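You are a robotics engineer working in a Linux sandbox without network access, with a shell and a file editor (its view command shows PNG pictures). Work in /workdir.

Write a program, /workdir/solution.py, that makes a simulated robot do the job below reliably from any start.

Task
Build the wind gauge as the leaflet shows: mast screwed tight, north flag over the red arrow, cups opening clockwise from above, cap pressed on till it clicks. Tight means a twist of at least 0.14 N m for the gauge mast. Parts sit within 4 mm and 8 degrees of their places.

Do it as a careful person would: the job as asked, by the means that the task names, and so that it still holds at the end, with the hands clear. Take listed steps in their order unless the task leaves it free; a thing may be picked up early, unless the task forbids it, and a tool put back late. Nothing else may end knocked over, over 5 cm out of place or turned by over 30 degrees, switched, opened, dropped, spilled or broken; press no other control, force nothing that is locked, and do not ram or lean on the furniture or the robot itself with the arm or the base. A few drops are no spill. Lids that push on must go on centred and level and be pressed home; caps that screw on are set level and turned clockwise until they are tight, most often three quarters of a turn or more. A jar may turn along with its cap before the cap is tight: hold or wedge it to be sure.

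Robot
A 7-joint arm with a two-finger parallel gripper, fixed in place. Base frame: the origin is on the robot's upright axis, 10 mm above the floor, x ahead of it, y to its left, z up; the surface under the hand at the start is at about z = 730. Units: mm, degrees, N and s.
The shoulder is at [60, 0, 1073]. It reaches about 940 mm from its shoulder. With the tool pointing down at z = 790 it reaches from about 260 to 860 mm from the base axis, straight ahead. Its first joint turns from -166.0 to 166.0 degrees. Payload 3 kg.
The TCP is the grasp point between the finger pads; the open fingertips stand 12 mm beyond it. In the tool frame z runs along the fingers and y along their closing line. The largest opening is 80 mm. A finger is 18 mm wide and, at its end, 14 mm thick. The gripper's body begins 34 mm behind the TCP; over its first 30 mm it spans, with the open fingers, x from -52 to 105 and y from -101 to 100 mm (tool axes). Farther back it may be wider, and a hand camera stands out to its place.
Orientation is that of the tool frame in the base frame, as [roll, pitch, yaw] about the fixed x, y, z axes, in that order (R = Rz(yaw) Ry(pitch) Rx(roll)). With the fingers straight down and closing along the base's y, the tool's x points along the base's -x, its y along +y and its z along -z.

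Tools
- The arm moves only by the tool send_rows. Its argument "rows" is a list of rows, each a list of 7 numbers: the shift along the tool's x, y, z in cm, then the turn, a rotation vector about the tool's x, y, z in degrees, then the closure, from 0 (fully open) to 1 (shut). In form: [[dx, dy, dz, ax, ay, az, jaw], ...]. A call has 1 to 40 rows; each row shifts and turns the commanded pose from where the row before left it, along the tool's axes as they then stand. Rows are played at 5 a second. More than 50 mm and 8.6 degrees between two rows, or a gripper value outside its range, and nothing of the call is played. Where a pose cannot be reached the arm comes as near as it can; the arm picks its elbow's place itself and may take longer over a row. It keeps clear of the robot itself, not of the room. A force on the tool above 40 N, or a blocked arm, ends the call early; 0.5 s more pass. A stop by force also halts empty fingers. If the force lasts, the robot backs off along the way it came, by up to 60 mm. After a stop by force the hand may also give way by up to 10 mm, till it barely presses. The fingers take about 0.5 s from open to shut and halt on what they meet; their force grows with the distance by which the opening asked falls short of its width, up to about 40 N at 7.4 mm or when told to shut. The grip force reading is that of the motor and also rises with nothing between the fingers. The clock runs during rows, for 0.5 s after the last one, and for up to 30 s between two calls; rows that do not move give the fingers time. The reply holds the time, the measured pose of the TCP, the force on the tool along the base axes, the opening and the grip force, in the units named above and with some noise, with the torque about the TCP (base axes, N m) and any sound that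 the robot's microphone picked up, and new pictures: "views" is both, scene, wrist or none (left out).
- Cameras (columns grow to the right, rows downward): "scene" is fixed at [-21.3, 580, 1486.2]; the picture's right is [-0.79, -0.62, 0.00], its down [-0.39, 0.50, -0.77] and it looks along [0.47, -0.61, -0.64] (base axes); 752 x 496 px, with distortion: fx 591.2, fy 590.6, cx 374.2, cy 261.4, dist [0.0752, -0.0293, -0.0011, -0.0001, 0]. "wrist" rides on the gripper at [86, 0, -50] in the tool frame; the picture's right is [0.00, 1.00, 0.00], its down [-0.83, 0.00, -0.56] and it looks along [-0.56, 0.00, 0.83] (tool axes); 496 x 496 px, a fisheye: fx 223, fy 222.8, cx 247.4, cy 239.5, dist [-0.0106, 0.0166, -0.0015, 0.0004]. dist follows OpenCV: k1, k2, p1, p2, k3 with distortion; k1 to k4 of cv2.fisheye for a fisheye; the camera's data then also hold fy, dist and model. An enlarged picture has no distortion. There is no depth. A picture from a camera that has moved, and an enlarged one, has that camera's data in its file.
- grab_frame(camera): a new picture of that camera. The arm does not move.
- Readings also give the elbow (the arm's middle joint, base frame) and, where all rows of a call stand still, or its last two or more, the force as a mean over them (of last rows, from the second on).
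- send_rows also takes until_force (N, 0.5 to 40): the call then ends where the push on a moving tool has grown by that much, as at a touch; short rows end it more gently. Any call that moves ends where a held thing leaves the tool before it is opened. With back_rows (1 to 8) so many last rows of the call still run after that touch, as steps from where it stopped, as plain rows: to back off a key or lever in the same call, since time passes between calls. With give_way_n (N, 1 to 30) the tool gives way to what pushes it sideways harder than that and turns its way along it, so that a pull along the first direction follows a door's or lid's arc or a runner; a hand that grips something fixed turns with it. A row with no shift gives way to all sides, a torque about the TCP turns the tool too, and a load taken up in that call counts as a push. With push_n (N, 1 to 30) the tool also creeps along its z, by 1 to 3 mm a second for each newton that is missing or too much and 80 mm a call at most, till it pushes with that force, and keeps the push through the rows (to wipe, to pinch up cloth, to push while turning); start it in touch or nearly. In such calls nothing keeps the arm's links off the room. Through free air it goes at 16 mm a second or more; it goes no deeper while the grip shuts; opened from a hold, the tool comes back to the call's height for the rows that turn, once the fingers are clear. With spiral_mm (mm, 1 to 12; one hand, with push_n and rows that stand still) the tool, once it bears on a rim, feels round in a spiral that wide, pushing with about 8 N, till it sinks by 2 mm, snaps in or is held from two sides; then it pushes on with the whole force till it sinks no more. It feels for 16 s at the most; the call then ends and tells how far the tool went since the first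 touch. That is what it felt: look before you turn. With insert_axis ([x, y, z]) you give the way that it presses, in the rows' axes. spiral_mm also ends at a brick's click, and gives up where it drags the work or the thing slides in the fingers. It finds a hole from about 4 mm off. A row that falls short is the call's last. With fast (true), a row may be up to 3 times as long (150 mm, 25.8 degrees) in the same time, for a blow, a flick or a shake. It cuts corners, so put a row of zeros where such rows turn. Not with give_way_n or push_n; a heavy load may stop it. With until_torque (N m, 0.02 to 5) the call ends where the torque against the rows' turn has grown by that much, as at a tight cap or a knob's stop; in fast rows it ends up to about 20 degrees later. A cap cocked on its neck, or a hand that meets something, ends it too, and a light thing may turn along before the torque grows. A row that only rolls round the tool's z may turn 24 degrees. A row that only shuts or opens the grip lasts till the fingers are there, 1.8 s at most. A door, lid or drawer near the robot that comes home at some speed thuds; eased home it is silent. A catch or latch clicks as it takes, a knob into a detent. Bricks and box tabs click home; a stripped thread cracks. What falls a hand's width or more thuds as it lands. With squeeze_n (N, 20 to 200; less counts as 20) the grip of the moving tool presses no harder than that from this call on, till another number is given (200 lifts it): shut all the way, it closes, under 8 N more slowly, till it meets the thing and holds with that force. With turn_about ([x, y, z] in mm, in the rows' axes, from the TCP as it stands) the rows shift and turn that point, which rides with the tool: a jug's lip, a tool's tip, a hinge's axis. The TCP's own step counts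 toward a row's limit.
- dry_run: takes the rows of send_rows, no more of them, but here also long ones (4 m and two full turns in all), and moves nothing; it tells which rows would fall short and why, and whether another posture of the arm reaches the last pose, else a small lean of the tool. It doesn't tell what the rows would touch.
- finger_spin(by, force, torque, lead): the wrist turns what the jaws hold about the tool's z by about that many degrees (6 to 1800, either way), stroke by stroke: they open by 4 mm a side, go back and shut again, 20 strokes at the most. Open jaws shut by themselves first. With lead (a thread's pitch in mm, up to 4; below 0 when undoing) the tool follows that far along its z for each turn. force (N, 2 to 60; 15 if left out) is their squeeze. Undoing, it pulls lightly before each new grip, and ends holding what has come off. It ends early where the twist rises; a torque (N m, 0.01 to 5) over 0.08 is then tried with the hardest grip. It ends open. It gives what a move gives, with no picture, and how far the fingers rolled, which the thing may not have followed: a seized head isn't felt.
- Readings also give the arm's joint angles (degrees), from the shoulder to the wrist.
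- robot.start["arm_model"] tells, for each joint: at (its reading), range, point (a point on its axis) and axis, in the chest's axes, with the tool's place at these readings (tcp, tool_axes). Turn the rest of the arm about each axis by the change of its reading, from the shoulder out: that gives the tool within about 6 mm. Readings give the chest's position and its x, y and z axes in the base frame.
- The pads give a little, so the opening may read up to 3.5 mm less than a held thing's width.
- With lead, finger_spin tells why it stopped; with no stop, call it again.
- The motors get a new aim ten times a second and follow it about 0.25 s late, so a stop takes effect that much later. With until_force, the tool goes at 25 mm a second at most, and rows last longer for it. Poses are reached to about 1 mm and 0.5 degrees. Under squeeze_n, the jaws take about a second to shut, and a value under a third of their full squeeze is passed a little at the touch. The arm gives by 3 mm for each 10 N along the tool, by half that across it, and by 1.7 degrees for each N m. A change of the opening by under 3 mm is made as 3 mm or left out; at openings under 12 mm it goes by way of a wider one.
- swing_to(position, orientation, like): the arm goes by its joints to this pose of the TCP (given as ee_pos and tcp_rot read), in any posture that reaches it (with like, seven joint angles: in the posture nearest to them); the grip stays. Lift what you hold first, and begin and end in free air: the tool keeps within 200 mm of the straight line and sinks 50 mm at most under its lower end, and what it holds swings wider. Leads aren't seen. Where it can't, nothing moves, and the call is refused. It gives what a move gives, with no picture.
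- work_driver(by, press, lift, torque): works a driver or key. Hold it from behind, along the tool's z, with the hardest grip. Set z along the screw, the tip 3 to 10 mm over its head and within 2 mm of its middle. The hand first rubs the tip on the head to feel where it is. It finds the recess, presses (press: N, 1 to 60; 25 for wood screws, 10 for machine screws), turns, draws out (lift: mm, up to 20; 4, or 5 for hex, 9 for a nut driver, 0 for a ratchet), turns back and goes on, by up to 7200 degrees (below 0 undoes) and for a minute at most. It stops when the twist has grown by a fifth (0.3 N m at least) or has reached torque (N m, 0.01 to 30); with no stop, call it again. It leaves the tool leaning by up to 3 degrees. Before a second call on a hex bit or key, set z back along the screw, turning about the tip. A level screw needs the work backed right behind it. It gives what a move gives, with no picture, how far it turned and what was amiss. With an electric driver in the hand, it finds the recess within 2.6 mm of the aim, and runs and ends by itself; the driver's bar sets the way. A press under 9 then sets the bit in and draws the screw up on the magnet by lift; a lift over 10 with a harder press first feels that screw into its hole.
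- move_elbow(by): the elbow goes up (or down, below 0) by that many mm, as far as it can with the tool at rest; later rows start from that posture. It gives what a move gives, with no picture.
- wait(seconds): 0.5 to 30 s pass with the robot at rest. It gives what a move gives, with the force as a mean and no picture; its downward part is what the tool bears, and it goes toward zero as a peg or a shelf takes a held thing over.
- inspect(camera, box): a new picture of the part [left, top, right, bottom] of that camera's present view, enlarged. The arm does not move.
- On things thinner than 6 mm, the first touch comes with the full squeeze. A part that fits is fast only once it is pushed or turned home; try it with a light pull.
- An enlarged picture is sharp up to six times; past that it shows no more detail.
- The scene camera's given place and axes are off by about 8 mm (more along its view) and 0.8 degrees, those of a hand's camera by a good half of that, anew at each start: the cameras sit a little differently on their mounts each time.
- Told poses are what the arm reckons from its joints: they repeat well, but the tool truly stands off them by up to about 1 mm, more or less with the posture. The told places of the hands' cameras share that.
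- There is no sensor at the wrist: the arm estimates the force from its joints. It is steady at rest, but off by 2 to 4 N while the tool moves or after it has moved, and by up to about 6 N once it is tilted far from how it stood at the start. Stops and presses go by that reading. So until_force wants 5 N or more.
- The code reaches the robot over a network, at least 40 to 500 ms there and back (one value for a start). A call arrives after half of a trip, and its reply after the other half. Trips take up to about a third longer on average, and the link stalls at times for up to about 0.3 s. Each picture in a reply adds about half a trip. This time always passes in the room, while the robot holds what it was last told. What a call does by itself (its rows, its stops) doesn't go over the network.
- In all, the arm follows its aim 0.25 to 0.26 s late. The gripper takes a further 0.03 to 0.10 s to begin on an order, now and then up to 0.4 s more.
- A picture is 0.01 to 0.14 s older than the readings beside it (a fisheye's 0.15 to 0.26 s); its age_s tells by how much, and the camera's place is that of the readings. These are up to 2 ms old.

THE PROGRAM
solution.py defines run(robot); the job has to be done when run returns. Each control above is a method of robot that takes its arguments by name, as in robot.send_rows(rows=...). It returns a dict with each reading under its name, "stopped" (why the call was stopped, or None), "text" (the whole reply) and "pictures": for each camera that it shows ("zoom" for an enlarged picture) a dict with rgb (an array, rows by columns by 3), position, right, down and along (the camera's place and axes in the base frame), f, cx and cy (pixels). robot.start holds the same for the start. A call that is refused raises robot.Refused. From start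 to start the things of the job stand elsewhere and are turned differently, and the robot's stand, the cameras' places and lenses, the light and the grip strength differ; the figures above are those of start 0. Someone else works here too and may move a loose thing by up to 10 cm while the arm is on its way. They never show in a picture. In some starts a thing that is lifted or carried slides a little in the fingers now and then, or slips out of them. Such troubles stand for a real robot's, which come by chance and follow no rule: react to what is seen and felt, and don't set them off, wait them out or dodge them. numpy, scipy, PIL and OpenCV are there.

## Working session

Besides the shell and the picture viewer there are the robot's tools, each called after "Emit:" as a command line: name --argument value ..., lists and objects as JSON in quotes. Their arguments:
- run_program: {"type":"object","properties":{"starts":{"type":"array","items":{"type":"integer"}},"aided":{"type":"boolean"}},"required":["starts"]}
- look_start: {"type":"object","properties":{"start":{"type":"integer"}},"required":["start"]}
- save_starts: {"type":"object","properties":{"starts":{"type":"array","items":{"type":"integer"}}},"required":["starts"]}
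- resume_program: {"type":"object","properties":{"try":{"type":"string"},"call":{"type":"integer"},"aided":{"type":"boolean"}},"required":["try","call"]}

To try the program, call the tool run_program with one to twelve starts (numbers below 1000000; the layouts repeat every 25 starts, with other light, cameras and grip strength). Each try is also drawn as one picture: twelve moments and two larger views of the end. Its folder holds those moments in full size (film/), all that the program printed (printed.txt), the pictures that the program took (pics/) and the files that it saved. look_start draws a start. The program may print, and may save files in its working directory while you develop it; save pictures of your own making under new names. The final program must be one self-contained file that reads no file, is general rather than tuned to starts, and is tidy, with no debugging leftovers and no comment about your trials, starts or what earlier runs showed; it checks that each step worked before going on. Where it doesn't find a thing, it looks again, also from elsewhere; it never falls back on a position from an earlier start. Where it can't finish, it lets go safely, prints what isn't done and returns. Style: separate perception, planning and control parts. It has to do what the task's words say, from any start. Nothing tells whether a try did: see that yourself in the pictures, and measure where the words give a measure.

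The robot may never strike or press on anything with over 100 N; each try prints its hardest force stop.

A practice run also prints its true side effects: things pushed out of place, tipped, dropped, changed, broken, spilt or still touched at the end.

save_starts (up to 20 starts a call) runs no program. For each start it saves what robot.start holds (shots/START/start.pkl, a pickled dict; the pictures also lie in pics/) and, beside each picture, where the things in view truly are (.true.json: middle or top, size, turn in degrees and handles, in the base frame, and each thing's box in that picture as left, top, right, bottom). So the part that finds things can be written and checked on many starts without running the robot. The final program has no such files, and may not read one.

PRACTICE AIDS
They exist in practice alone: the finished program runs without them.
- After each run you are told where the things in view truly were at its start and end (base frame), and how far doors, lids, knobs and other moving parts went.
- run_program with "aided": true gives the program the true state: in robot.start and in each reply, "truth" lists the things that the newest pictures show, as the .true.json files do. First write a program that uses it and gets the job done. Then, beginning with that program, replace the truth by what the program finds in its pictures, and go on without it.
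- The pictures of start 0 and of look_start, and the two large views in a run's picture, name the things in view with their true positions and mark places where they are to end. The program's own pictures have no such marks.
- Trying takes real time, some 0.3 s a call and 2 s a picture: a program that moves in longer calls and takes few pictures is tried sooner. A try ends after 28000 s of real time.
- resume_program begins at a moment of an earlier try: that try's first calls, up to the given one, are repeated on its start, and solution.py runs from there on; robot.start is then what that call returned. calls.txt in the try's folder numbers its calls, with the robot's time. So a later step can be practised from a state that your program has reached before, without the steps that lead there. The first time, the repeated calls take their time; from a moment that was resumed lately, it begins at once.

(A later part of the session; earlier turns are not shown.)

```bash
cd /workdir && cat src/54_handler.py
```

```text
# =============================================================================
# Control: taking parts and putting them in place
# =============================================================================

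def centred(held, hold):
    """A part's pose in the hand once the closing pads have squared it up."""
    frame = held @ hold.frame
    normal = frame[:3, 1] * np.sign(frame[1, 1])
    squared = from_vector(np.r_[0, 0, 0, np.degrees(np.cross(normal, (0, 1, 0)))]) @ pose(axes=frame[:3, :3])
    return shift(frame[0, 3], 0, frame[2, 3]) @ squared @ inverse(hold.frame)


class Handler:
    """The hand's skills."""
    PROBES = ((0, 0), (0, 1.5), (0, -1.5), (1.5, 0), (-1.5, 0), (0, 3), (0, -3), (2, 2), (-2, -2), (2, -2), (-2, 2))
    # Degrees and N m for the mast. The later twists are for a weak grip, which slips on the rod.
    TWISTS = [(540, 0.175)] * 3 + [(240, 0.16)] * 2 + [(120, 0.15)] * 2 + [(120, 0.143)] * 3

    def __init__(self, mover, scout, planner):
        self.mover, self.scout, self.planner = mover, scout, planner
        self.arm, self.world = mover.arm, scout.world
        self.grip = self.taken_from = None

    @property
    def held_pose(self):
        return self.arm.tool @ self.mover.held

    def carry_out(self, transfer):
        self.pick(transfer)
        if transfer.goal.seat:
            self.insert(seat_goals(transfer.part.kind, [transfer.goal.seat]))
        else:
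            self.park(parking_goals([transfer.goal.pose]))

    @contextlib.contextmanager
    def _attempt_at(self, tool):
        """After a setback at this pose of the tool, plans prefer other poses."""
        try:
            yield
        except Setback:
            self.planner.shunned.append(tool)
            raise

    def pick(self, transfer):
        """Takes the part and lifts it clear."""
        arm, part, grip = self.arm, transfer.part, transfer.grip
        with self._attempt_at(part.pose @ grip.tool):
            arm.set_opening(grip.opening)
            self.mover.hover(transfer.way_in)
            self.scout.sight_from_above(part, (part.pose @ grip.tool)[:3, 3])
            self._lower_onto(part, part.pose @ grip.tool)
            arm.set_opening(0, grip.hold.squeeze)
            log("shut", arm.opening, grip.hold.width, to_vector(inverse(part.pose @ grip.tool) @ arm.tool))  # dev
            self.grip, self.taken_from, arm.sounds = grip, part.pose, ""
            if not self._holds():
                arm.set_opening(grip.opening)
                raise Setback(f"the jaws missed the {part.kind.name}")
            self.mover.part, self.mover.held = part, centred(inverse(arm.tool) @ part.pose, grip.hold)
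            part.pose = part.seat = None
            if arm.nudge(30 * UP, force=15):
                raise Setback(f"the {part.kind.name} has not come up with the hand")
            self.check_hold()

    def _lower_onto(self, part, tool):
        """Lowers the open hand to the grip; where the fingertips have to go down to the tray, until they touch it."""
        arm, out = self.arm, way_out(tool)
        is_low = Load(arm.opening).clearance(self.world.obstacles((part,)), shift(*-2 * out) @ tool, 1.0) < 0
        if not arm.feel(shift(*5 * out) @ tool):
            arm.nudge(tool[:3, 3] - 2.5 * is_low * out - arm.tool[:3, 3], speed=6, force=6)
        if (arm.tool[:3, 3] - tool[:3, 3]) @ out > 3:
            raise Setback(f"the fingers met something above the {part.kind.name}")

    def _holds(self):
        hold = self.grip.hold
        return max(0 if hold.is_rough else hold.width - 4, 0.6) < self.arm.opening < hold.width + 2.5

    def check_hold(self):
        """Measures how the part lies in the hand, and returns the view in which it did."""
        arm, kind = self.arm, self.mover.part.kind
        arm.settle()
        if not self._holds():
            raise Setback(f"the {kind.name} has slipped")
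        if self.grip.hold.is_rough:
            return None
        view = self.scout.picture(0.7 * self.held_pose[:3, 3] + 0.3 * arm.tool[:3, 3], 35 + 0.45 * np.linalg.norm(self.mover.held[:3, 3]))
        score, held = locate_held(kind, self.mover.held, arm.tool, view)
        show("held " + kind.name, [view], kind.shape, arm.tool @ held, score, to_vector(held @ inverse(self.mover.held)), arm.opening)  # dev
        if score < LIKELY - 0.1:
            raise Setback(f"the {kind.name} has turned in the fingers")
        self.mover.held = held
        return view

    def carry(self, goals):
        """Brings the held part over one of the goals, and returns that goal."""
        part = self.mover.part
        transfers = self.planner.placements(part, [replace(self.grip, tool=inverse(self.mover.held))], goals, margin=-1.0)
        for transfer in transfers[:10]:
            way = self.planner.way_to_place(transfer)
            if way:
                with contextlib.suppress(NoWay), self._attempt_at(way.poses[-1]):
                    self.mover.hover(way)
                    return transfer.goal
        self.planner.shunned.append(self.taken_from @ self.grip.tool)
        raise Setback(f"the {part.kind.name} can't be brought to its place in this grip")

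    def release(self):
        """Opens the jaws and draws the fingers off the part."""
        self.mover.part.pose = self.held_pose
        self.mover.part = self.mover.held = None
        self.arm.set_opening(max(release_opening(self.grip.hold), self.arm.opening + 6))
        self.arm.nudge(25 * way_out(self.arm.tool), force=12)

    def park(self, goals):
        """Lays the held part down on the tray."""
        goal = self.carry(goals)
        self.arm.nudge(goal.pose[:3, 3] - UP - self.held_pose[:3, 3], speed=12, force=6)
        self.release()

    def insert(self, goals):
        """Puts the held part into its seat, probing round the mouth where it doesn't go in at once."""
        part, goal = self.mover.part, self.carry(goals)
        seat, depth = goal.seat, goal.lift - HEADROOM
        place = inverse(seat.pose) @ goal.pose
        with self._attempt_at(goal.pose @ inverse(self.mover.held)):
            for probe in self.PROBES:
                self.scout.sight_carrier(seat.carrier, self.check_hold())
                if gap(goal.pose, seat.pose @ place)[0] > 8:
                    goal = self.carry([replace(goal, pose=seat.pose @ place)])
                    self.scout.sight_carrier(seat.carrier, self.check_hold())
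                mouth = seat.pose @ place @ shift(*probe, depth)
                if self._enter(mouth, depth) and self._is_caught(seat):
                    break
                self.arm.nudge(UP * (mouth[2, 3] + HEADROOM - 2 - self.held_pose[2, 3]), force=15)
            else:
                raise Setback(f"the {part.kind.name} doesn't find its way in")
            self._slide_down(mouth @ shift(z=-depth), beyond=4 * (depth > seat.depth - 0.1))
        self.release()
        part.pose, part.seat = seat.pose @ shift(z=seat.proud), seat

    def _enter(self, mouth, depth):
        """Lines the part up at the pose in which it meets the seat's mouth, and pushes; tells whether it went in.

        An arm that spins on the mast gives way under a tenon that misses its slot, so a tenon has to go nearly all the way.
        """
        arm, kind = self.arm, self.mover.part.kind
        tip = (0, 0, kind.shape.low[2])
        push, needed = (depth - 0.5, depth - 2.5) if kind.has_tenon else (min(depth, 7), min(depth / 2, 4))

        def way_to(height):
            return apply(mouth @ shift(z=height), tip) - apply(self.held_pose, tip)

        if gap(mouth, self.held_pose)[1] > 0.8 and arm.feel(mouth @ shift(z=HEADROOM - 3) @ inverse(self.mover.held), speed=12):
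            return False
        for height in (6, 3):
            arm.nudge(way_to(height), speed=12)
        log("align", -way_to(0), gap(mouth, self.held_pose)[1], arm.force)  # dev
        arm.nudge(way_to(1) * (0.7, 0.7, 1), -(1 + push) * mouth[:3, 2], speed=5, force=7)
        log("enter", -way_to(0), arm.force, arm.stopped)  # dev
        return way_to(0)[2] > needed

    def _is_caught(self, seat):
        """Whether the held part is in its seat, and has not just pushed the end of a spinning arm aside."""
        if seat.carrier.kind not in SPINNERS:
            return True
        self.scout.sight_carrier(seat.carrier, self.check_hold())
        return np.linalg.norm((inverse(seat.pose) @ self.held_pose)[:2, 3]) < 5

    def _slide_down(self, target, beyond):
        """Lowers the part along what guides it, easing off any push from the side."""
        arm, axis = self.arm, target[:3, 2]

        def left():
            return (self.held_pose[:3, 3] - target[:3, 3]) @ axis

        for force in (10, 10, 20):
            stopped = False
            while left() > 5 and not stopped:
                ease = 0.1 * arm.force * (1, 1, 0) * (np.linalg.norm(arm.force[:2]) > 3)
                stopped = arm.nudge(ease - axis * min(left() - 3, 25), speed=20, force=force)
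                log("down", (self.held_pose - target)[:3, 3], arm.force, arm.stopped)  # dev
            if left() <= 5:
                arm.nudge(-axis * (left() + beyond), speed=6, force=force)
                log("home", (self.held_pose - target)[:3, 3], arm.force, arm.stopped)  # dev
            if left() < 2.5 or not self._holds():
                return
        raise Setback(f"the {self.mover.part.kind.name} sticks on its way down")

    def let_go(self):
        """After a setback: lays down what the hand still holds, or notes where it was lost."""
        arm, part = self.arm, self.mover.part
        if part is None:
            return
        arm.set_opening(0, self.grip.hold.squeeze)
        if arm.opening > 0.6:
            with contextlib.suppress(Setback):
                turns = [*self.planner.tray_rests(part.kind), pose(axes=self.taken_from[:3, :3])]
                poses = [T for rest in turns for T in self.planner.parking_poses(part, rest)] + [self.taken_from]
                return self.park(parking_goals(poses, np.linspace(0, 6, len(poses))))
        below = np.r_[self.held_pose[:2, 3], self.world.tray[2, 3]]
        self.release()
        part.pose = set_down(part.kind.shape, part.kind.rests[0], below)

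    def _reach_from_above(self, T, opening):
        """Brings the hand over a pose, pointing down along its z, and returns the tool's pose there."""
        way = self.planner.way_to_any([T @ turn("z", yaw) @ UPSIDE_DOWN for yaw in range(0, 360, 15)], opening)
        if way is None:
            raise NoWay("the hand has no way to the top of the mast")
        self.arm.set_opening(opening)
        self.mover.hover(way)
        return way.poses[-1]

    def screw_tight(self, mast):
        """Turns the mast clockwise until it has twice met a twist that counts as tight."""
        arm = self.arm
        tool = self._reach_from_above(mast.seat.pose @ shift(z=MAST_LENGTH - 12), 20)
        self._lower_onto(mast, tool)
        stops = 0
        for angle, twist in self.TWISTS:
            arm.spin(by=90 if stops else angle, force=60, lead=THREAD_PITCH, torque=twist)
            log("spin", twist, arm.text.split("fingers rolled")[1], (arm.tool - tool)[:3, 3])  # dev
            stops += "torque asked" in (arm.stopped or "")
            if stops == 2:
                break
            arm.nudge((tool[:3, 3] - arm.tool[:3, 3]) * (1, 1, 0))
        arm.nudge(35 * UP)
        if stops < 2:
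            raise Setback("the mast doesn't get tight")
        mast.pose = mast.seat.pose

    def press_home(self, cap):
        """Presses on the cap with the shut fingers, ever harder, until it clicks."""
        arm = self.arm

        def has_clicked():
            return "snap" in arm.sounds or "click" in arm.sounds

        tool = self._reach_from_above(cap.seat.pose @ shift(z=cap.seat.misfit(cap)[1] + CAP_HEIGHT + FINGERTIP + 2), 0)
        for force in (18, 27, 34):
            arm.nudge(tool[:3, 3] - 25 * UP - arm.tool[:3, 3], speed=5, force=force)
            log("press", (arm.tool - tool)[:3, 3], arm.sounds)  # dev
            if has_clicked():
                break
        arm.nudge(25 * UP)
        if not has_clicked():
            raise Setback("the cap doesn't click")
        cap.pose = cap.seat.pose
```

```bash
cd /workdir && cat src/36_locate.py src/42_world.py src/50_control.py
```

```text
LIKELY, SURE, CERTAIN = 0.3, 0.5, 0.57


def levelled(kind, T, views):
    """(Support, pose) with the part set flat, where it is nearly so and the views bear that out as well."""
    middle = apply(T, kind.shape.middle)
    views = showing(views, middle)[:3]
    score = support(kind.shape, T, views)
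    if not kind.period and abs(T[2, 2]) < 0.7:
        T = T @ turn("z", heading(T[2, :2]) - 90)
    if kind.period == 180 and T[2, 1] < -0.5:
        T = T @ turn("z", 180)
    up = max((T[:3, :3] @ rest[2, :3] for rest in kind.rests + kind.falls), key=lambda v: v[2])
    tilt = angle_between(up, UP)
    stands_on_tenon = kind.has_tenon and T[2, 2] > 0.7
    if np.radians(tilt) * kind.shape.radius < 5 and not stands_on_tenon:
        flat = from_vector(np.r_[middle, unit(np.cross(up, UP)) * tilt]) @ shift(*-middle) @ T
        flat = fit_pose(kind.shape, flat, views, (2, 1.2, 0.7), LEVEL)
        flat_score = support(kind.shape, flat, views)
        if flat_score > score - 0.03:
            return flat_score, flat
    return score, T


def homes(kind, base):
    """The poses in which the tray's fittings hold a part of this kind."""
    if kind is MAST:
        return [base @ MAST_RING]
    if kind in (TAIL, POINTER):
        return [base @ holder @ shift(z=ARM_HEIGHT) @ turn("z", yaw) for holder in HOLDERS for yaw in (0, 180)]
    return []


def polished(kind, T, views):
    """The best of the fits that begin a little off this pose."""
    middle = apply(T, kind.shape.middle)
    jolts = np.random.default_rng(0).normal(0, (2, 2, 4, 2, 2, 160 / kind.shape.radius), (10, 6))
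    return max((refine(kind.shape, shift(*middle) @ from_vector(jolt) @ shift(*-middle) @ T, views) for jolt in jolts),
               key=lambda fit: fit[0])


def locate(kind, views, guesses, spots, reach, likelihood):
    """The best (support, pose) for a part: at one of the guessed poses, or else near one of the spots."""
    def guessed():
        tried = [refine(kind.shape, T, views) for T in guesses]
        return [right_side_up(fit, views) if kind is CUP else fit for fit in tried]

    def best_polished():
        return [polished(kind, T, views) for score, T in fits[:4] if score > LIKELY - 0.05]

    fits = []
    for stage in (guessed, functools.partial(search, kind, views, spots, reach), best_polished,
                  functools.partial(search, kind, views, spots, reach, unusual=True), best_polished):
        weighed = [(score * likelihood(T), T) for score, T in stage()]
        fits = sorted(fits + [fit for fit in weighed if fit[0] > 0], key=lambda fit: -fit[0])
        if fits and fits[0][0] > CERTAIN:
            break
    return levelled(kind, fits[0][1], views) if fits else (0.0, None)


def locate_standing(kind, T, views):
    """The best (support, pose) for a thing that stands flat on the tray, near this pose."""
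    template = Template(kind.shape)
    starts = [T] + [template.slid(T @ turn("z", yaw), view, 15)[1] for view in views for yaw in (-6, -3, 0, 3, 6)]
    poses = [fit_pose(kind.shape, P, views, (2.5, 1.5, 1.0, 0.7), (5, 5, 0.5, 0.01, 0.01, 3)) for P in starts]
    return max(((support(kind.shape, P, views), P) for P in poses), key=lambda fit: fit[0])


def locate_seated(kind, T, views, rises):
    """The best (support, pose) for a part that should sit at this pose. It may stand higher by a rise, or have spun."""
    freedom = (0.7, 0.7, 0.7, 2, 2, 10) if kind in SPINNERS else (1, 1, 1, 1, 1, 1.5)

    def fitted(start):
        P = fit_pose(kind.shape, start, views, (3, 2, 1.2, 0.7), freedom, pose(start[:3, 3]))
        return support(kind.shape, P, views), P

    expected = fitted(T)
    if expected[0] > 0.7:
        return expected
    template = Template(kind.shape)
    starts = [T @ shift(z=rise) for rise in rises] + [template.slid(T, view, 5)[1] for view in views]
    if kind in SPINNERS:
        starts += [T @ turn("z", wrap(yaw, kind.period)) for yaw in range(0, kind.period, 4)]
    other = max(map(fitted, starts), key=lambda fit: fit[0], default=expected)
    return other if other[0] > max(1.1 * expected[0] + 0.05, LIKELY + 0.1) else expected


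def locate_leaflet(view, base):
    """The pose of the leaflet, which stands behind the tray, or None."""
    template = Template(LEAFLET.shape)
    guesses = [template.slid(base @ shift(0, y, TABLE_LEVEL) @ turn("z", yaw), view, 70)
               for y in range(150, 300, 15) for yaw in range(-30, 31)]
    poses = [fit_pose(LEAFLET.shape, T, [view], (12, 8, 4, 2), (30, 30, 0.01, 0.01, 0.01, 10))
             for _, T in distinct(guesses, LEAFLET.shape, 8, 8)]
    T = max(poses, key=lambda P: edge_support(LEAFLET.shape, P, [view]))
    return T if edge_support(LEAFLET.shape, T, [view]) > 0.4 else None


def locate_held(kind, held, tool, view):
    """The best (support, pose in the tool frame) for a held part, which may have slid or swung between the pads."""
    def fitted(T, reach, freedom):
        T = fit_pose(kind.shape, tool @ T, [view], (reach, 0.6 * reach, 0.7, 0.5), freedom, tool)
        return support(kind.shape, T, [view]), inverse(tool) @ T

    unmoved = fitted(held, 1.8, (0.7, 0.7, 0.7, 0.5, 0.5, 0.5))
    down = -tool[:3, :3].T @ way_out(tool)
    slips = itertools.product((0, 2, 5, 9, 14), (0, -4, 4, -10, 10, -18, 18, -30, 30)) if unmoved[0] < 0.8 else ()
    others = [fitted(shift(*down * slide) @ turn("y", swing) @ held, 3.0, (3, 0.7, 3, 2, 8, 5)) for slide, swing in slips]
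    other = max(others, key=lambda fit: fit[0], default=unmoved)
    return other if other[0] > 1.1 * unmoved[0] + 0.05 else unmoved


# =============================================================================
# Planning: what is where, and how near the hand comes to it
# =============================================================================

def tapered(*levels):
    """A solid from rectangles (z, xs, ys)."""
    return Solid([(x, y, z) for z, xs, ys in levels for x in xs for y in ys])


@functools.lru_cache(maxsize=None)
def hand_shape(opening):
    """The hand in the tool frame. All but the fingers are a few mm too large, to keep them farther from things."""
    h = opening / 2
    finger = [tapered((12, span(18), (h, h + 14)), (-6, span(18), (h, h + 15))),
              tapered((-6, span(18), (h + 3, h + 15)), (-23, span(21), (h + 10, h + 27)), (-36, span(21), (h + 10, h + 27)))]
    body = tapered((-33, span(35), span(204)), (-41, span(45), span(210)), (-100, span(68), span(210)), (-128, span(68), span(210)))
    camera = box((64, 109), span(50), (-93, -30))
    bracket = tapered((-87, (25, 30), span(40)), (-100, (25, 85), span(40)), (-66, (80, 85), span(40)))
    connector = box((-54, -20), span(38), (-88, -45))
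    wrist = lathe([(50, -108), (54, -250)], sides=12)
    pilot = box((-70, 70), (20, 92), (-155, -109))
    return Shape(finger + [piece.moved(turn("z", 180)) for piece in finger] + [body, camera, bracket, connector, wrist, pilot])


@functools.lru_cache(maxsize=None)
def hand_outline(opening):
    """What the wrist camera sees of the hand: the fingers and the body."""
    return Shape(hand_shape(opening).solids[:5])


def ring(radius, y):
    return [(x, y, z) for x, z, _ in circle(radius, 0, 12)]


# The arm's links about the wrist's bend, whose axis is y; z runs along the forearm or along the tool.
FOREARM = Shape([Solid(circle(56, -265, 12) + circle(56, -210, 12) + ring(50, 40) + ring(48, 110) + ring(35, 130)),
                 lathe([(60, -384), (56, -265)], sides=12)])
WRIST = Shape([Solid(ring(49, -45) + ring(49, 45) + [(x + 88, y, z) for x, y, z in circle(45, -82, 12) + circle(45, 51, 12)])])


@dataclass(eq=False)
class Part:
    """One of the kit's parts. Its pose is None while it is held or lost; it is mounted once it is where it belongs."""
    kind: Kind
    pose: np.ndarray = None
    mounted: bool = False
    seat: object = None

    @property
    def middle(self):
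        return apply(self.pose, self.kind.shape.middle)


@dataclass(eq=False)
class Seat:
    """A place on a carrier, into which a part slides from above by depth.

    It may be let go at any of the drops above the place, and stands proud of it until it is fastened.
    """
    carrier: Part
    place: np.ndarray
    depth: float
    drops: tuple = (0,)
    proud: float = 0.0

    @property
    def pose(self):
        return self.carrier.pose @ self.place

    def misfit(self, part):
        """How far the part is from the place: sideways, upward, and in degrees. Parts that spin on the mast may point any way."""
        T = inverse(self.pose) @ part.pose
        if part.kind in SPINNERS or not part.kind.period:
            angle = angle_between(T[:3, 2], UP)
        else:
            angle = min(gap(T, twin)[1] for twin in part.kind.twins())
        return np.array([np.linalg.norm(T[:2, 3]), T[2, 3], angle])

    def aligned(self, part):
        """Of the part's poses that look alike, the one that is nearest to the place."""
        return min((part.pose @ twin for twin in part.kind.twins()), key=lambda T: gap(T, self.pose)[1])

    def holds(self, part, loosely=False):
        sideways, upward, angle = self.misfit(part)
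        return sideways < 3.5 and -3.5 < upward < 3 + loosely * self.proud and angle < 7


def slot(carrier, angle=0.0, reach=0.0):
    return Seat(carrier, turn("z", angle) @ shift(reach, 0, ARM_HEIGHT), TENON)


class World:
    """What is known of the bench. The tray's frame is where the base first stood."""

    def __init__(self, tray):
        self.base = Part(BASE, mounted=True)
        self.holders = [Part(HOLDER, mounted=True) for _ in HOLDERS]
        self.parts = [Part(kind) for kind in KINDS]
        self.leaflet = None
        self.lay_out(tray)

    def lay_out(self, tray):
        self.tray = self.base.pose = tray
        for holder, T in zip(self.holders, HOLDERS):
            holder.pose = tray @ T

    def part(self, kind):
        return next(part for part in self.parts if part.kind is kind)

    def loose_parts(self):
        return [part for part in self.parts if not part.mounted and part.pose is not None]

    def move(self, part, T):
        """Notes a part's new pose, and with it those of the parts that it carries."""
        for other in self.parts:
            if other.seat and other.seat.carrier is part and other.pose is not None:
                self.move(other, T @ inverse(part.pose) @ other.pose)
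        part.pose = T

    @contextlib.contextmanager
    def supposing(self, *lifted):
        """For the time of a plan, the world without these parts; all poses are put back afterwards."""
        poses = [part.pose for part in self.parts]
        for part in lifted:
            part.pose = None
        try:
            yield
        finally:
            for part, T in zip(self.parts, poses):
                part.pose = T

    def bodies(self, without=()):
        """The shape and pose of everything on the tray."""
        parts = [part for part in (self.base, *self.holders, *self.parts) if part.pose is not None and part not in without]
        return [(shape, self.tray @ T) for shape, T in FITTINGS] + [(part.kind.shape, part.pose) for part in parts]

    def obstacles(self, without=(), cluttered=False):
        leaflet = self.tray @ LEAFLET_NEAREST if self.leaflet is None else self.leaflet
        blocks = [block.moved(self.tray) for block in GROUND + KEEP_OUT + [CLUTTER] * cluttered]
        blocks += [BASE.shape.solids[0].moved(self.base.pose), LEAFLET_BULK.solids[0].moved(leaflet)]
        clouds = [apply(T, shape.cloud) for shape, T in self.bodies(without)]
        return Obstacles(Shape(blocks), clouds + [apply(leaflet, LEAFLET_BULK.edge)])


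class Obstacles:
    """Large convex blocks, and clouds of points for the small things."""

    def __init__(self, blocks, clouds):
        self.blocks, self.clouds = blocks, clouds
        self.lows = np.array([cloud.min(axis=0) for cloud in clouds])
        self.highs = np.array([cloud.max(axis=0) for cloud in clouds])

    def points_within(self, low, high):
        near = np.flatnonzero(np.all((self.lows < high) & (self.highs > low), axis=1))
        return np.concatenate([self.clouds[k] for k in near]) if len(near) else np.zeros((0, 3))

    def clearance(self, shape, T, enough):
        """How far the shape at this pose stays from everything, up to enough."""
        corners = apply(T, shape.corners)
        least = min(enough, self.blocks.distance(corners).min())
        points = self.points_within(corners.min(axis=0) - enough, corners.max(axis=0) + enough)
        local = T[:3, :3].T @ (points - T[:3, 3]).T
        near = np.all((local > shape.low[:, None] - enough) & (local < shape.high[:, None] + enough), axis=0)
        return min(least, shape.distance(local[:, near].T).min()) if near.any() else least


# =============================================================================
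# Control: the arm and the cameras
# =============================================================================

class Setback(Exception):
    """A step has not gone as planned."""


class NoWay(Setback):
    """The arm can't get to a pose."""


class Arm:
    """The robot's moves, in poses of the base frame, and its newest readings."""
    ROW_TIME, MOST_ROWS = 0.2, 40

    def __init__(self, robot):
        self.robot = robot
        self.sounds = ""
        self._read(robot.start)
        self.closure = self._closure(self.opening)

    def _read(self, reply):
        self.tool = pose(reply["ee_pos"], Rotation.from_euler("xyz", reply["tcp_rot"], degrees=True).as_matrix())
        self.joints = np.array(reply["joint angles"], float)
        self.force = np.array(reply["force"], float)
        self.opening = reply["opening"]
        self.stopped = reply.get("stopped")
        self.text = reply.get("text", "")  # dev
        self.sounds += "".join(line for line in reply.get("text", "").splitlines() if line.startswith("heard"))

    @staticmethod
    def _closure(opening):
        return float(np.clip(1 - opening / 80, 0, 1))

    def play(self, rows, **options):
        """Plays rows of shifts in mm and turns; tells whether they were stopped."""
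        rows = [[*(float(v) / 10 for v in row[:3]), *map(float, row[3:]), self.closure] for row in rows]
        for first in range(0, len(rows), self.MOST_ROWS):
            self._read(self.robot.send_rows(rows=rows[first:first + self.MOST_ROWS], **options))
            if self.stopped:
                break
        return bool(self.stopped)

    def glide(self, *targets, speed, **options):
        """Moves the tool along straight lines; tells whether it was stopped."""
        rows, here = [], self.tool
        for target in targets:
            change = to_vector(inverse(here) @ target)
            count = int(max(np.linalg.norm(change[:3]) / (speed * self.ROW_TIME), np.linalg.norm(change[3:]) / 4)) + 1
            steps = [from_vector(change * k / count) for k in range(count + 1)]
            rows += [to_vector(inverse(a) @ b) for a, b in zip(steps, steps[1:])]
            here = target
        return self.play(rows, **options)

    def feel(self, *targets, speed=25, force=9):
        """Moves slowly until the tool meets something; tells whether it did."""
        return self.glide(*targets, speed=speed, until_force=force)

    def nudge(self, *vectors, **options):
        """Feels its way along the vectors, one after the other, without turning."""
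        return self.feel(*(shift(*way) @ self.tool for way in np.cumsum(vectors, axis=0)), **options)

    def swing(self, tool, posture):
        angles = Rotation.from_matrix(tool[:3, :3]).as_euler("xyz", degrees=True)
        self._read(self.robot.swing_to(position=tool[:3, 3].tolist(), orientation=angles.tolist(), like=posture.tolist()))

    def set_opening(self, opening, squeeze=FULL_SQUEEZE):
        self.closure = self._closure(opening)
        self.play([np.zeros(6)], squeeze_n=squeeze)

    def settle(self):
        self._read(self.robot.wait(seconds=0.5))

    def spin(self, **options):
        self._read(self.robot.finger_spin(**options))
        self.closure = self._closure(self.opening)


class Cameras:
    """Takes enlarged pictures."""

    def __init__(self, robot, arm):
        self.robot, self.arm = robot, arm
        self.lenses = robot.start["pictures"]
        self.told_mount = inverse(arm.tool) @ camera_pose(self.lenses["wrist"])
        self.error = np.eye(4)

    @property
    def mount(self):
        return self.told_mount @ self.error

    def scene(self):
        height, width = self.lenses["scene"]["rgb"].shape[:2]
        picture = self.robot.inspect(camera="scene", box=[0, 0, width, height])["pictures"]["zoom"]
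        return View(picture, camera_pose(picture))

    def wrist(self, point, radius):
        """A view of the ball about the point."""
        lens = self.lenses["wrist"]
        centre = apply(inverse(self.arm.tool @ self.mount), point)
        right = unit(np.cross((0, 1, 0), centre))
        down = np.cross(unit(centre), right)
        pixels = lens_pixels(lens, centre + radius * np.array([right, -right, down, -down]))
        size = np.array(lens["rgb"].shape[1::-1])
        window = np.r_[np.clip(pixels.min(axis=0), 0, size - 40), np.clip(pixels.max(axis=0), 40, size)]
        picture = self.robot.inspect(camera="wrist", box=window.round().astype(int).tolist())["pictures"]["zoom"]
        return View(picture, camera_pose(picture) @ self.error)


class Mover:
    """Carries out the router's ways, and keeps track of what the hand holds."""

    def __init__(self, arm, router):
        self.arm, self.router = arm, router
        self.part = self.held = None

    @property
    def load(self):
        return Load(self.arm.opening, self.part and self.part.kind.shape, self.held)

    def withdraw(self):
        """Brings the hand into free air."""
        gate = self.router.gate(self.arm.tool, self.arm.joints, self.load)
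        for _ in range(8):
            if gate is not None:
                break
            self.arm.nudge(20 * way_out(self.arm.tool))
            gate = self.router.gate(self.arm.tool, self.arm.joints, self.load)
        else:
            raise Setback("there is no clear way out for the hand")
        if gap(gate[0], self.arm.tool)[0] > 10 and self.arm.glide(gate[0], speed=60):
            raise Setback("the hand met something on its way out")

    def travel(self, posture):
        """Swings through free air to the posture."""
        self.withdraw()
        refused = 0
        while refused < 5:
            path = next(itertools.islice(self.router.swings(self.arm.joints, posture, self.load), refused, None), None)
            if path is None:
                break
            try:
                for stop in path:
                    self.arm.swing(self.router.kinematics.tool_at(stop), stop)
                    if self.arm.stopped:
                        raise Setback("a swing was stopped")
                return
            except self.arm.robot.Refused:
                refused += 1
        raise NoWay("the arm has no way to a pose")

    def hover(self, approach):
        """Goes along the approach up to its last leg."""
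        self.travel(approach.posture)
        if self.arm.feel(approach.poses[1]):
            raise Setback("the hand met something on its way in")
```

```bash
cd /workdir && cat src/20_kit.py src/46_leaflet.py; cat dev/x_foot.py; cat dev/mkres.py
```

```text
# =============================================================================
# The kit: shapes of the parts, and the ways in which they rest and are held
# =============================================================================
# Heights are counted from the tray, on the mast's axis.

BOSS_TOP, SQUARE_TOP, STUD_TOP = 50.2, 64.0, 74.1
ARM_HEIGHT, HUB_HEIGHT, TENON = 14.0, 18.0, 13.1
MAST_FOOT, MAST_LENGTH = 47.0, 164.4
THREAD_LENGTH, THREAD_PITCH = 5.0, 1.25
BEARING_HEIGHT, SLEEVE_HEIGHT, CAP_HEIGHT = 10.0, 58.0, 20.0
CUP_RADIUS, CUP_CENTRE = 29.0, 38.0
BEARING_LEVEL = SQUARE_TOP + MAST_FOOT
BOOM_LEVEL = BEARING_LEVEL + BEARING_HEIGHT
SLEEVE_LEVEL = BOOM_LEVEL + HUB_HEIGHT
ROTOR_LEVEL = SLEEVE_LEVEL + SLEEVE_HEIGHT
MAST_TOP = SQUARE_TOP + MAST_LENGTH
CAP_LEVEL = MAST_TOP - 9.4
CROSS_REACH, BOOM_REACH, ROTOR_REACH = 75.0, 65.0, 70.0
CUP_AXIS = shift(z=CUP_CENTRE) @ turn("x", -90)
ARROW = Mark([(62.15, 0, 14.5), (29.9, 20.1, 14.5), (29.9, -20.1, 14.5)], UP, "red", depth=2.0)
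LIGHT_SQUEEZE, FULL_SQUEEZE = 20.0, 200.0


def span(width):
    return -width / 2, width / 2


def base_shape():
    return Shape([box(span(129.35), span(129.35), (0.2, 13.4), "slate"),
                  lathe([(15, 13.4), (15, BOSS_TOP)]),
                  box(span(15.6), span(15.6), (BOSS_TOP, SQUARE_TOP)),
                  lathe([(3.95, SQUARE_TOP), (3.95, STUD_TOP - 1.5), (3, STUD_TOP)])], [ARROW], 2.0)


def spoke_turns(count):
    return [turn("z", 360 * k / count) for k in range(count)]


def spoked_shape(count, slot_radius, hub, hole, paint):
    """A hub with arms that each end in a slot."""
    arm = box((9, slot_radius + 9), span(12.1), (0, ARM_HEIGHT), paint)
    marks = [Mark(hole(hub.corners[:, 2].max()), UP), Mark(hole(0), -UP)]
    for T in spoke_turns(count):
        marks += [Mark(rectangle(10.45, 4.45, z, slot_radius), normal).moved(T)
                  for z, normal in ((ARM_HEIGHT, UP), (0, -UP))]
    return Shape([hub] + [arm.moved(T) for T in spoke_turns(count)], marks, 2.0)


def spinner_shape(count, slot_radius, paint):
    return spoked_shape(count, slot_radius, lathe([(12, 0), (12, HUB_HEIGHT)], paint), lambda z: circle(4.2, z), paint)


def tube_shape(radius, height, paint):
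    marks = [Mark(circle(4.25, height), UP), Mark(circle(4.25, 0), -UP)]
    return Shape([lathe([(radius, 0), (radius, height)], paint)], marks, 1.5)


def footed_shape(solids, marks=()):
    """A part on a wooden foot, whose tenon points down from the origin."""
    tenon = Solid(rectangle(10.1, 4, 0) + rectangle(10.1, 4, 3 - TENON) + rectangle(7.7, 1.6, -TENON), "wood")
    return Shape([box(span(19.8), span(11.5), (0, 9.8), "wood"), tenon, *solids], marks, 1.5)


def flag_shape(paint):
    letter = [(x, 0, z) for x, z in ((-8, 13), (8, 13), (8, 35), (-8, 35))]
    return footed_shape([box(span(32), span(1.6), (8, 40), paint)], [Mark(letter, (0, 1, 0), outlined=False, depth=1.0)])


def cup_shape():
    """The cup opens toward -y."""
    return footed_shape([lathe([(CUP_RADIUS, -9.6), (CUP_RADIUS, 6.1)], "red", 40).moved(CUP_AXIS),
                         lathe([(CUP_RADIUS - 1.2, 6.1), (21.5, 11.6)], "steel", 40).moved(CUP_AXIS),
                         lathe([(CUP_RADIUS - 0.3, -9.7), (CUP_RADIUS - 0.3, -9.0)], "steel", 40).moved(CUP_AXIS)])


@dataclass
class Hold:
    """Two opposite sides of a part that the pads can take.

    The pads close along the frame's y. In its x-z plane, patch is where they may
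    touch, and each anchor is a place for their middle: (x, z, cost).
    A rough hold has no patch: the part settles between the pads as it will.
    """
    frame: np.ndarray
    width: float
    patch: np.ndarray = None
    anchors: list = ()
    squeeze: float = FULL_SQUEEZE

    @property
    def is_rough(self):
        return self.patch is None


def patch(xs, zs):
    return np.array(list(itertools.product(*(np.arange(low, high + 0.01, 0.5 if xs[0] == xs[1] else 2) for low, high in (xs, zs)))))


def arm_holds(count, length):
    anchors = [(x, 7, 0.5 + (x - 28) / 25) for x in np.linspace(28, length - 9, 4)]
    return [Hold(T, 12.0, patch((16, length), (0, ARM_HEIGHT)), anchors) for T in spoke_turns(count)]


def round_holds(radius, heights, anchors, frame=np.eye(4)):
    return [Hold(frame @ turn("z", angle), 2 * radius, patch((0, 0), heights), [(0, z, cost) for z, cost in anchors])
            for angle in range(0, 180, 15)]


def foot_holds():
    return [Hold(turn("z", 90), 20.0, patch((-5, 5), (0, 8)), [(0, -2.5, 1.0)]),
            Hold(turn("z", 90), 10.0, patch((-2, 2), (-10, 0)), [(0, -10.5, 2.0)])]


@dataclass(eq=False)
class Kind:
    """A kind of part.

    It looks the same after a turn of period degrees about its z; 0 stands for round.
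    rests are the ways in which it usually lies, falls those after a tumble.
    """
    name: str
    shape: Shape
    period: float
    holds: list = ()
    rests: tuple = (np.eye(4),)
    falls: tuple = ()

    def twins(self, step=30):
        """The turns that leave the part looking the same."""
        return [turn("z", angle) for angle in np.arange(0, 360, self.period or step)]

    @property
    def has_tenon(self):
        return self.shape.low[2] < -1


def flag_kind(name, paint):
    edges = Hold(turn("z", 90), 32.0, patch((0, 0), (8, 40)), [(0, z, 0.5) for z in (13, 18, 24, 30, 35)], LIGHT_SQUEEZE)
    faces = Hold(np.eye(4), 1.6, patch((-16, 16), (12, 40)), [(0, 30, 0)])
    return Kind(name + " flag", flag_shape(paint), 180, [edges, faces, *foot_holds()], (turn("x", 100), np.eye(4)))


def vane_kind(name, outline, paint, anchors):
    faces = Hold(np.eye(4), 1.6, patch((-8, 20), (16, 32)), anchors)
    return Kind(name, footed_shape([sheet(outline, 1.6, paint)]), 360, [faces, *foot_holds()],
                falls=(turn("x", 97), turn("x", -97)))


ON_SIDE, UPSIDE_DOWN = turn("x", 90), turn("x", 180)
BASE = Kind("base", base_shape(), 360)
CROSS = Kind("compass cross",
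             spoked_shape(4, CROSS_REACH, box(span(30), span(30), (0, ARM_HEIGHT), "white"),
                          lambda z: rectangle(16.6, 16.6, z), "white"), 90,
             [Hold(turn("z", angle), 42.4, patch((0, 0), (0, ARM_HEIGHT)), [(0, 7, 0)]) for angle in (45, 135)]
             + arm_holds(4, CROSS_REACH + 9))
BOOM = Kind("vane boom", spinner_shape(2, BOOM_REACH, "blue"), 180, arm_holds(2, BOOM_REACH + 9), falls=(UPSIDE_DOWN,))
ROTOR = Kind("three-armed rotor", spinner_shape(3, ROTOR_REACH, "black"), 120, arm_holds(3, ROTOR_REACH + 9),
             falls=(UPSIDE_DOWN,))
BEARING = Kind("brass bearing", tube_shape(11, BEARING_HEIGHT, "brass"), 0,
               round_holds(11, (0, BEARING_HEIGHT), [(5, 0)]), falls=(ON_SIDE,))
SLEEVE = Kind("spacer sleeve", tube_shape(8, SLEEVE_HEIGHT, "pale"), 0,
              round_holds(8, (0, SLEEVE_HEIGHT), [(57, 0), (50, 0)]), falls=(ON_SIDE,))
CAP = Kind("mast cap", Shape([lathe([(9, 0), (9, 16), (5, CAP_HEIGHT)], "green")], [Mark(circle(4.1, 0), -UP)], 1.5), 0,
           round_holds(9, (0, 16), [(10, 0), (15, 0), (18, 0)]), falls=(ON_SIDE, UPSIDE_DOWN))
MAST = Kind("gauge mast", Shape([lathe([(10, 0), (10, MAST_FOOT)], sides=12),
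                                 lathe([(4, MAST_FOOT), (4, MAST_LENGTH - 3), (2.7, MAST_LENGTH)])], spacing=2.0), 0,
            round_holds(4, (MAST_FOOT, MAST_LENGTH - 3), [(MAST_LENGTH - 20, 0)]), falls=(turn("x", 93),))
TAIL = vane_kind("vane tail", [(-12, 8), (45, 8), (55, 50), (15, 50), (-12, 22)], "orange", [(3, 25, 0)])
POINTER = vane_kind("vane pointer", [(-10, 6), (40, 24), (-10, 42)], "black", [(1, 24, 0)])
FLAGS = [flag_kind(*pair) for pair in (("north", "red"), ("east", "yellow"), ("south", "green"), ("west", "purple"))]
NORTH, EAST, SOUTH, WEST = FLAGS
CUP = Kind("wind cup", cup_shape(), 360,
           round_holds(CUP_RADIUS, (-9.6, 6.1), [(-2, 0)], CUP_AXIS) + foot_holds(), (ON_SIDE, turn("x", -90), np.eye(4)))
SPINNERS = (BOOM, ROTOR)
KINDS = [CROSS, BOOM, ROTOR, MAST, TAIL, POINTER, CUP, CUP, CUP, *FLAGS, SLEEVE, CAP, BEARING]

# The tray that carries the base, in the base's frame: x is north, the rim is on the side of +y.
TABLE_LEVEL, TRAY_FRONT = -9.0, -210.0
HOLDERS = ([shift(165 + 72 * k, -45) for k in range(4)] + [shift(180 + 95 * k, 55) for k in range(3)]
           + [shift(210, -144), shift(330, -144)])
HOLDER = Kind("holder", Shape([box(span(18), span(12), (0, ARM_HEIGHT))], [Mark(rectangle(10.45, 4.45, ARM_HEIGHT), UP)], 1.5), 180)
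MAST_RING = shift(100, -150)
FITTINGS = [(Shape([box(span(109), (114, 120), (0, 12))], spacing=3.0), shift(109 * (k - 3.5))) for k in range(8)]
FITTINGS += [(Shape([lathe([(3, 0), (3, 20)], sides=8)], spacing=2.0), shift(-160, -105)),
             (Shape([lathe([(18, 0), (18, 20.5)], sides=16)], spacing=2.0), MAST_RING)]
GROUND = [box(span(872), (TRAY_FRONT, 120), (-60, 0)), box(span(1200), (-255, 600), (-90, TABLE_LEVEL))]
# Beyond the bench's end and behind the work there are other things, which the hand stays away from.
KEEP_OUT = [box((600, 900), (-900, 900), (-100, 900)), box(span(1300), (215, 700), (-100, 45)),
            box((270, 430), (180, 700), (-100, 45))]
LEAFLET = Kind("leaflet", Shape([box(span(420), (0, 1), (0, 302), "white").moved(turn("x", -29))], spacing=6.0), 360)
LEAFLET_BULK = Shape([Solid([(x, y, z) for x in span(424) for y, z in ((-2, -2), (146, 266), (250, -2))])], spacing=6.0)
LEAFLET_NEAREST = shift(0, 125, TABLE_LEVEL)
# Loose parts may be anywhere in this layer, so the hand only moves slowly in it.
CLUTTER = box(span(1200), (-255, 600), (-90, 55))


# =============================================================================
# Planning: the steps of the leaflet
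# =============================================================================

class Assembly:
    """Which part goes where, in the leaflet's order.

    A lying flag has to be brought in from the side, past an empty arm of the cross. So the
    south flag goes in last, from above, and is stood up in a holder while that can still be done.
    """

    def __init__(self, planner):
        self.planner, self.world = planner, planner.world
        base, cross, mast, boom, rotor = self.world.base, *map(self.world.part, (CROSS, MAST, BOOM, ROTOR))

        def on_mast(level, yaw=0.0, **more):
            return [Seat(mast, shift(z=level - SQUARE_TOP) @ turn("z", yaw), MAST_TOP - level, **more)]

        self.compass = {flag: slot(cross, -90 * k, CROSS_REACH) for k, flag in enumerate(FLAGS)}
        self.racks = [slot(holder) for holder in self.world.holders]
        seats = {CROSS: [Seat(base, shift(z=BOSS_TOP), SQUARE_TOP - BOSS_TOP)],
                 MAST: [Seat(base, shift(z=SQUARE_TOP), STUD_TOP - SQUARE_TOP, (THREAD_LENGTH,), THREAD_LENGTH)],
                 **{flag: [self.compass[flag]] for flag in (NORTH, WEST, EAST, SOUTH)},
                 BEARING: on_mast(BEARING_LEVEL, drops=tuple(range(0, 49, 8))),
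                 BOOM: on_mast(BOOM_LEVEL),
                 POINTER: [slot(boom, 180, BOOM_REACH)],
                 TAIL: [slot(boom, 0, BOOM_REACH)],
                 SLEEVE: on_mast(SLEEVE_LEVEL, drops=(0, 6, 12, 20)),
                 ROTOR: on_mast(ROTOR_LEVEL, yaw=90),
                 CUP: [slot(rotor, angle, ROTOR_REACH) for angle in (0, 120, 240)],
                 CAP: on_mast(CAP_LEVEL, drops=(2, 4), proud=2)}
        self.cleared = set()
        self.steps = {part: seats[kind] for kind in seats for part in self.world.parts if part.kind is kind}

    def seats(self, part):
        """The seats that are left for this part."""
        taken = [other.seat for other in self.world.parts if other.mounted and other is not part]
        return [seat for seat in self.steps[part] if seat not in taken]

    def _roomy(self, part, seats):
        """Those of the seats in which the part would touch nothing else."""
        def room(seat):
            obstacles = self.world.obstacles(without=(part, seat.carrier))
            return min(obstacles.clearance(part.kind.shape, seat.pose @ shift(z=4) @ twin, 4) for twin in part.kind.twins())

        return [seat for seat in seats if room(seat) >= 4]

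    def free_racks(self, part):
        """The three free holders that are farthest from the other loose flags."""
        flags = [other.middle for other in self.world.loose_parts() if other.kind in FLAGS and other is not part]
        return sorted(self._roomy(part, self.racks),
                      key=lambda seat: -min((np.linalg.norm(seat.pose[:3, 3] - flag) for flag in flags), default=0))[:3]

    def next_transfer(self, part, seats):
        stands = [seat for seat in self.compass.values() if seat not in (*seats, part.seat)] if part.kind in FLAGS else []
        if part.kind.has_tenon and part.seat not in self.racks:
            stands += [seat for seat in self.racks if seat not in seats]
        goals = seat_goals(part.kind, seats) + seat_goals(part.kind, self._roomy(part, stands), cost=3.0)
        return self.planner.toward(part, goals) or self.make_room(part, goals)

    def aside(self, part):
        """A transfer that takes the part out of the way. What stands in a holder only goes to another."""
        part.seat = part.seat or next((seat for seat in self.racks if seat.holds(part)), None)
        return self.planner.aside(part, [seat for seat in self.free_racks(part) if seat is not part.seat])

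    def make_room(self, part, goals):
        """The transfer that takes away the neighbour which is most in the part's way, or None. None is taken twice."""
        def hindrance(other):
            corners = apply(other.pose, other.kind.shape.corners)
            distances = cdist(corners[:, :2], [part.middle[:2], goals[0].pose[:2, 3]]).min(axis=1)
            return np.max(2 * (corners[:, 2] - self.world.tray[2, 3]) - distances)

        def blocks(other):
            with self.world.supposing(other):
                return self.planner.toward(part, goals) is not None

        others = [other for other in self.world.loose_parts() if other is not part and (other, part) not in self.cleared]
        others = sorted(others, key=hindrance, reverse=True)[:5]
        return next(filter(None, map(self.aside, itertools.chain(filter(blocks, others), others[:2]))), None)

    def hemmed_in(self):
        """The parts that lie so near the base that the growing gauge would keep the hand from them."""
        parts = []
        with self.world.supposing():
            for k, (part, seats) in enumerate(self.steps.items()):
                if part.pose is not None and np.linalg.norm((part.middle - self.world.base.middle)[:2]) < 330:
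                    if len(self.planner.picks(part)) < 25:
                        parts.append(part)
                part.pose = seats[k % len(seats)].pose
        return parts


def run(robot):
    robot = Logged(robot)
    job = job_from(robot, *_RUN); arm = job.mover.arm; W = job.world
    mast = W.part(MAST); mast.seat = job.assembly.steps[mast][0]; mast.pose = mast.seat.pose
    def yaw():
        r = robot.grab_frame(camera='scene')
        return [(t['name'][-5:], t['yaw']) for t in r['truth'] if t['name'] in ('gauge mast', 'compass cross')]
    for tq in (0.09, 0.1, 0.11):
        arm.spin(by=500 if tq < .095 else 60, force=60, lead=1.25, torque=tq); log(tq, yaw(), arm.text.split('fingers rolled')[1].replace('\n', ' ')[:50])
    arm.nudge(35 * UP)
    T = mast.pose @ shift(z=MAST_FOOT - 12)
    way = job.planner.way_to_any([T @ turn('z', y) @ UPSIDE_DOWN @ turn('y', l) @ shift(z=-PAD_MIDDLE) for y in range(0, 360, 15) for l in (-60, -50, -40, 40, 50, 60)], 30)
    arm.set_opening(30); job.mover.hover(way); job.handler._lower_onto(mast, way.poses[-1])
    def twist(angle, **k):
        a = arm.tool; d = to_vector(inverse(a) @ T @ turn('z', -2) @ inverse(T) @ a)
        arm.play([d] * int(angle / 2), **k)
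        return '%.1f' % gap(a, arm.tool)[1], (arm.stopped or '')[:70]
    for tq in (0.04, 0.07, 0.1, 0.15):
        log('free', tq, *twist(30, until_torque=tq)); arm.feel(way.poses[-1])
    for tq in (0.1, 0.12, 0.14, 0.16, 0.18, 0.2, 0.22, 0.25, 0.3):
        arm.set_opening(0); arm.settle()
        log('held', tq, *twist(30, until_torque=tq)); arm.set_opening(30); log(yaw())
        arm.feel(way.poses[-1])
# mkres.py RUN CALL EXTRA.py : builds solution.py with the world of that moment embedded
exec(open('/workdir/dev/lib.py').read())
import base64,subprocess
run,call=sys.argv[1],int(sys.argv[2])
w=pickle.load(open([f for f in sorted(glob.glob(f'/workdir/runs/{run}/ov/w*.pkl')) if int(f[-8:-4])<=call][-1],'rb'))
v=pickle.load(open(f'/workdir/runs/{run}/ov/003.pkl','rb'))['views'][0];w['error']=inverse(v['told'])@v['camera']
def plain(x):
    if isinstance(x,np.ndarray): return 'np.array(%r)'%x.tolist()
    if isinstance(x,dict): return '{'+','.join('%r:%s'%(k,plain(v)) for k,v in x.items())+'}'
    if isinstance(x,(list,tuple)): return '['+','.join(map(plain,x))+']'
    return repr(x.item() if hasattr(x,'item') else x)
open('/tmp/extra.py','w').write('\n_W=%s\n_RUN=%r,%d\n'%(plain(w),run,call)+open('/workdir/dev/resume.py').read()+open(sys.argv[3]).read())
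subprocess.run(['/workdir/dev/build.sh','/tmp/extra.py'])
```

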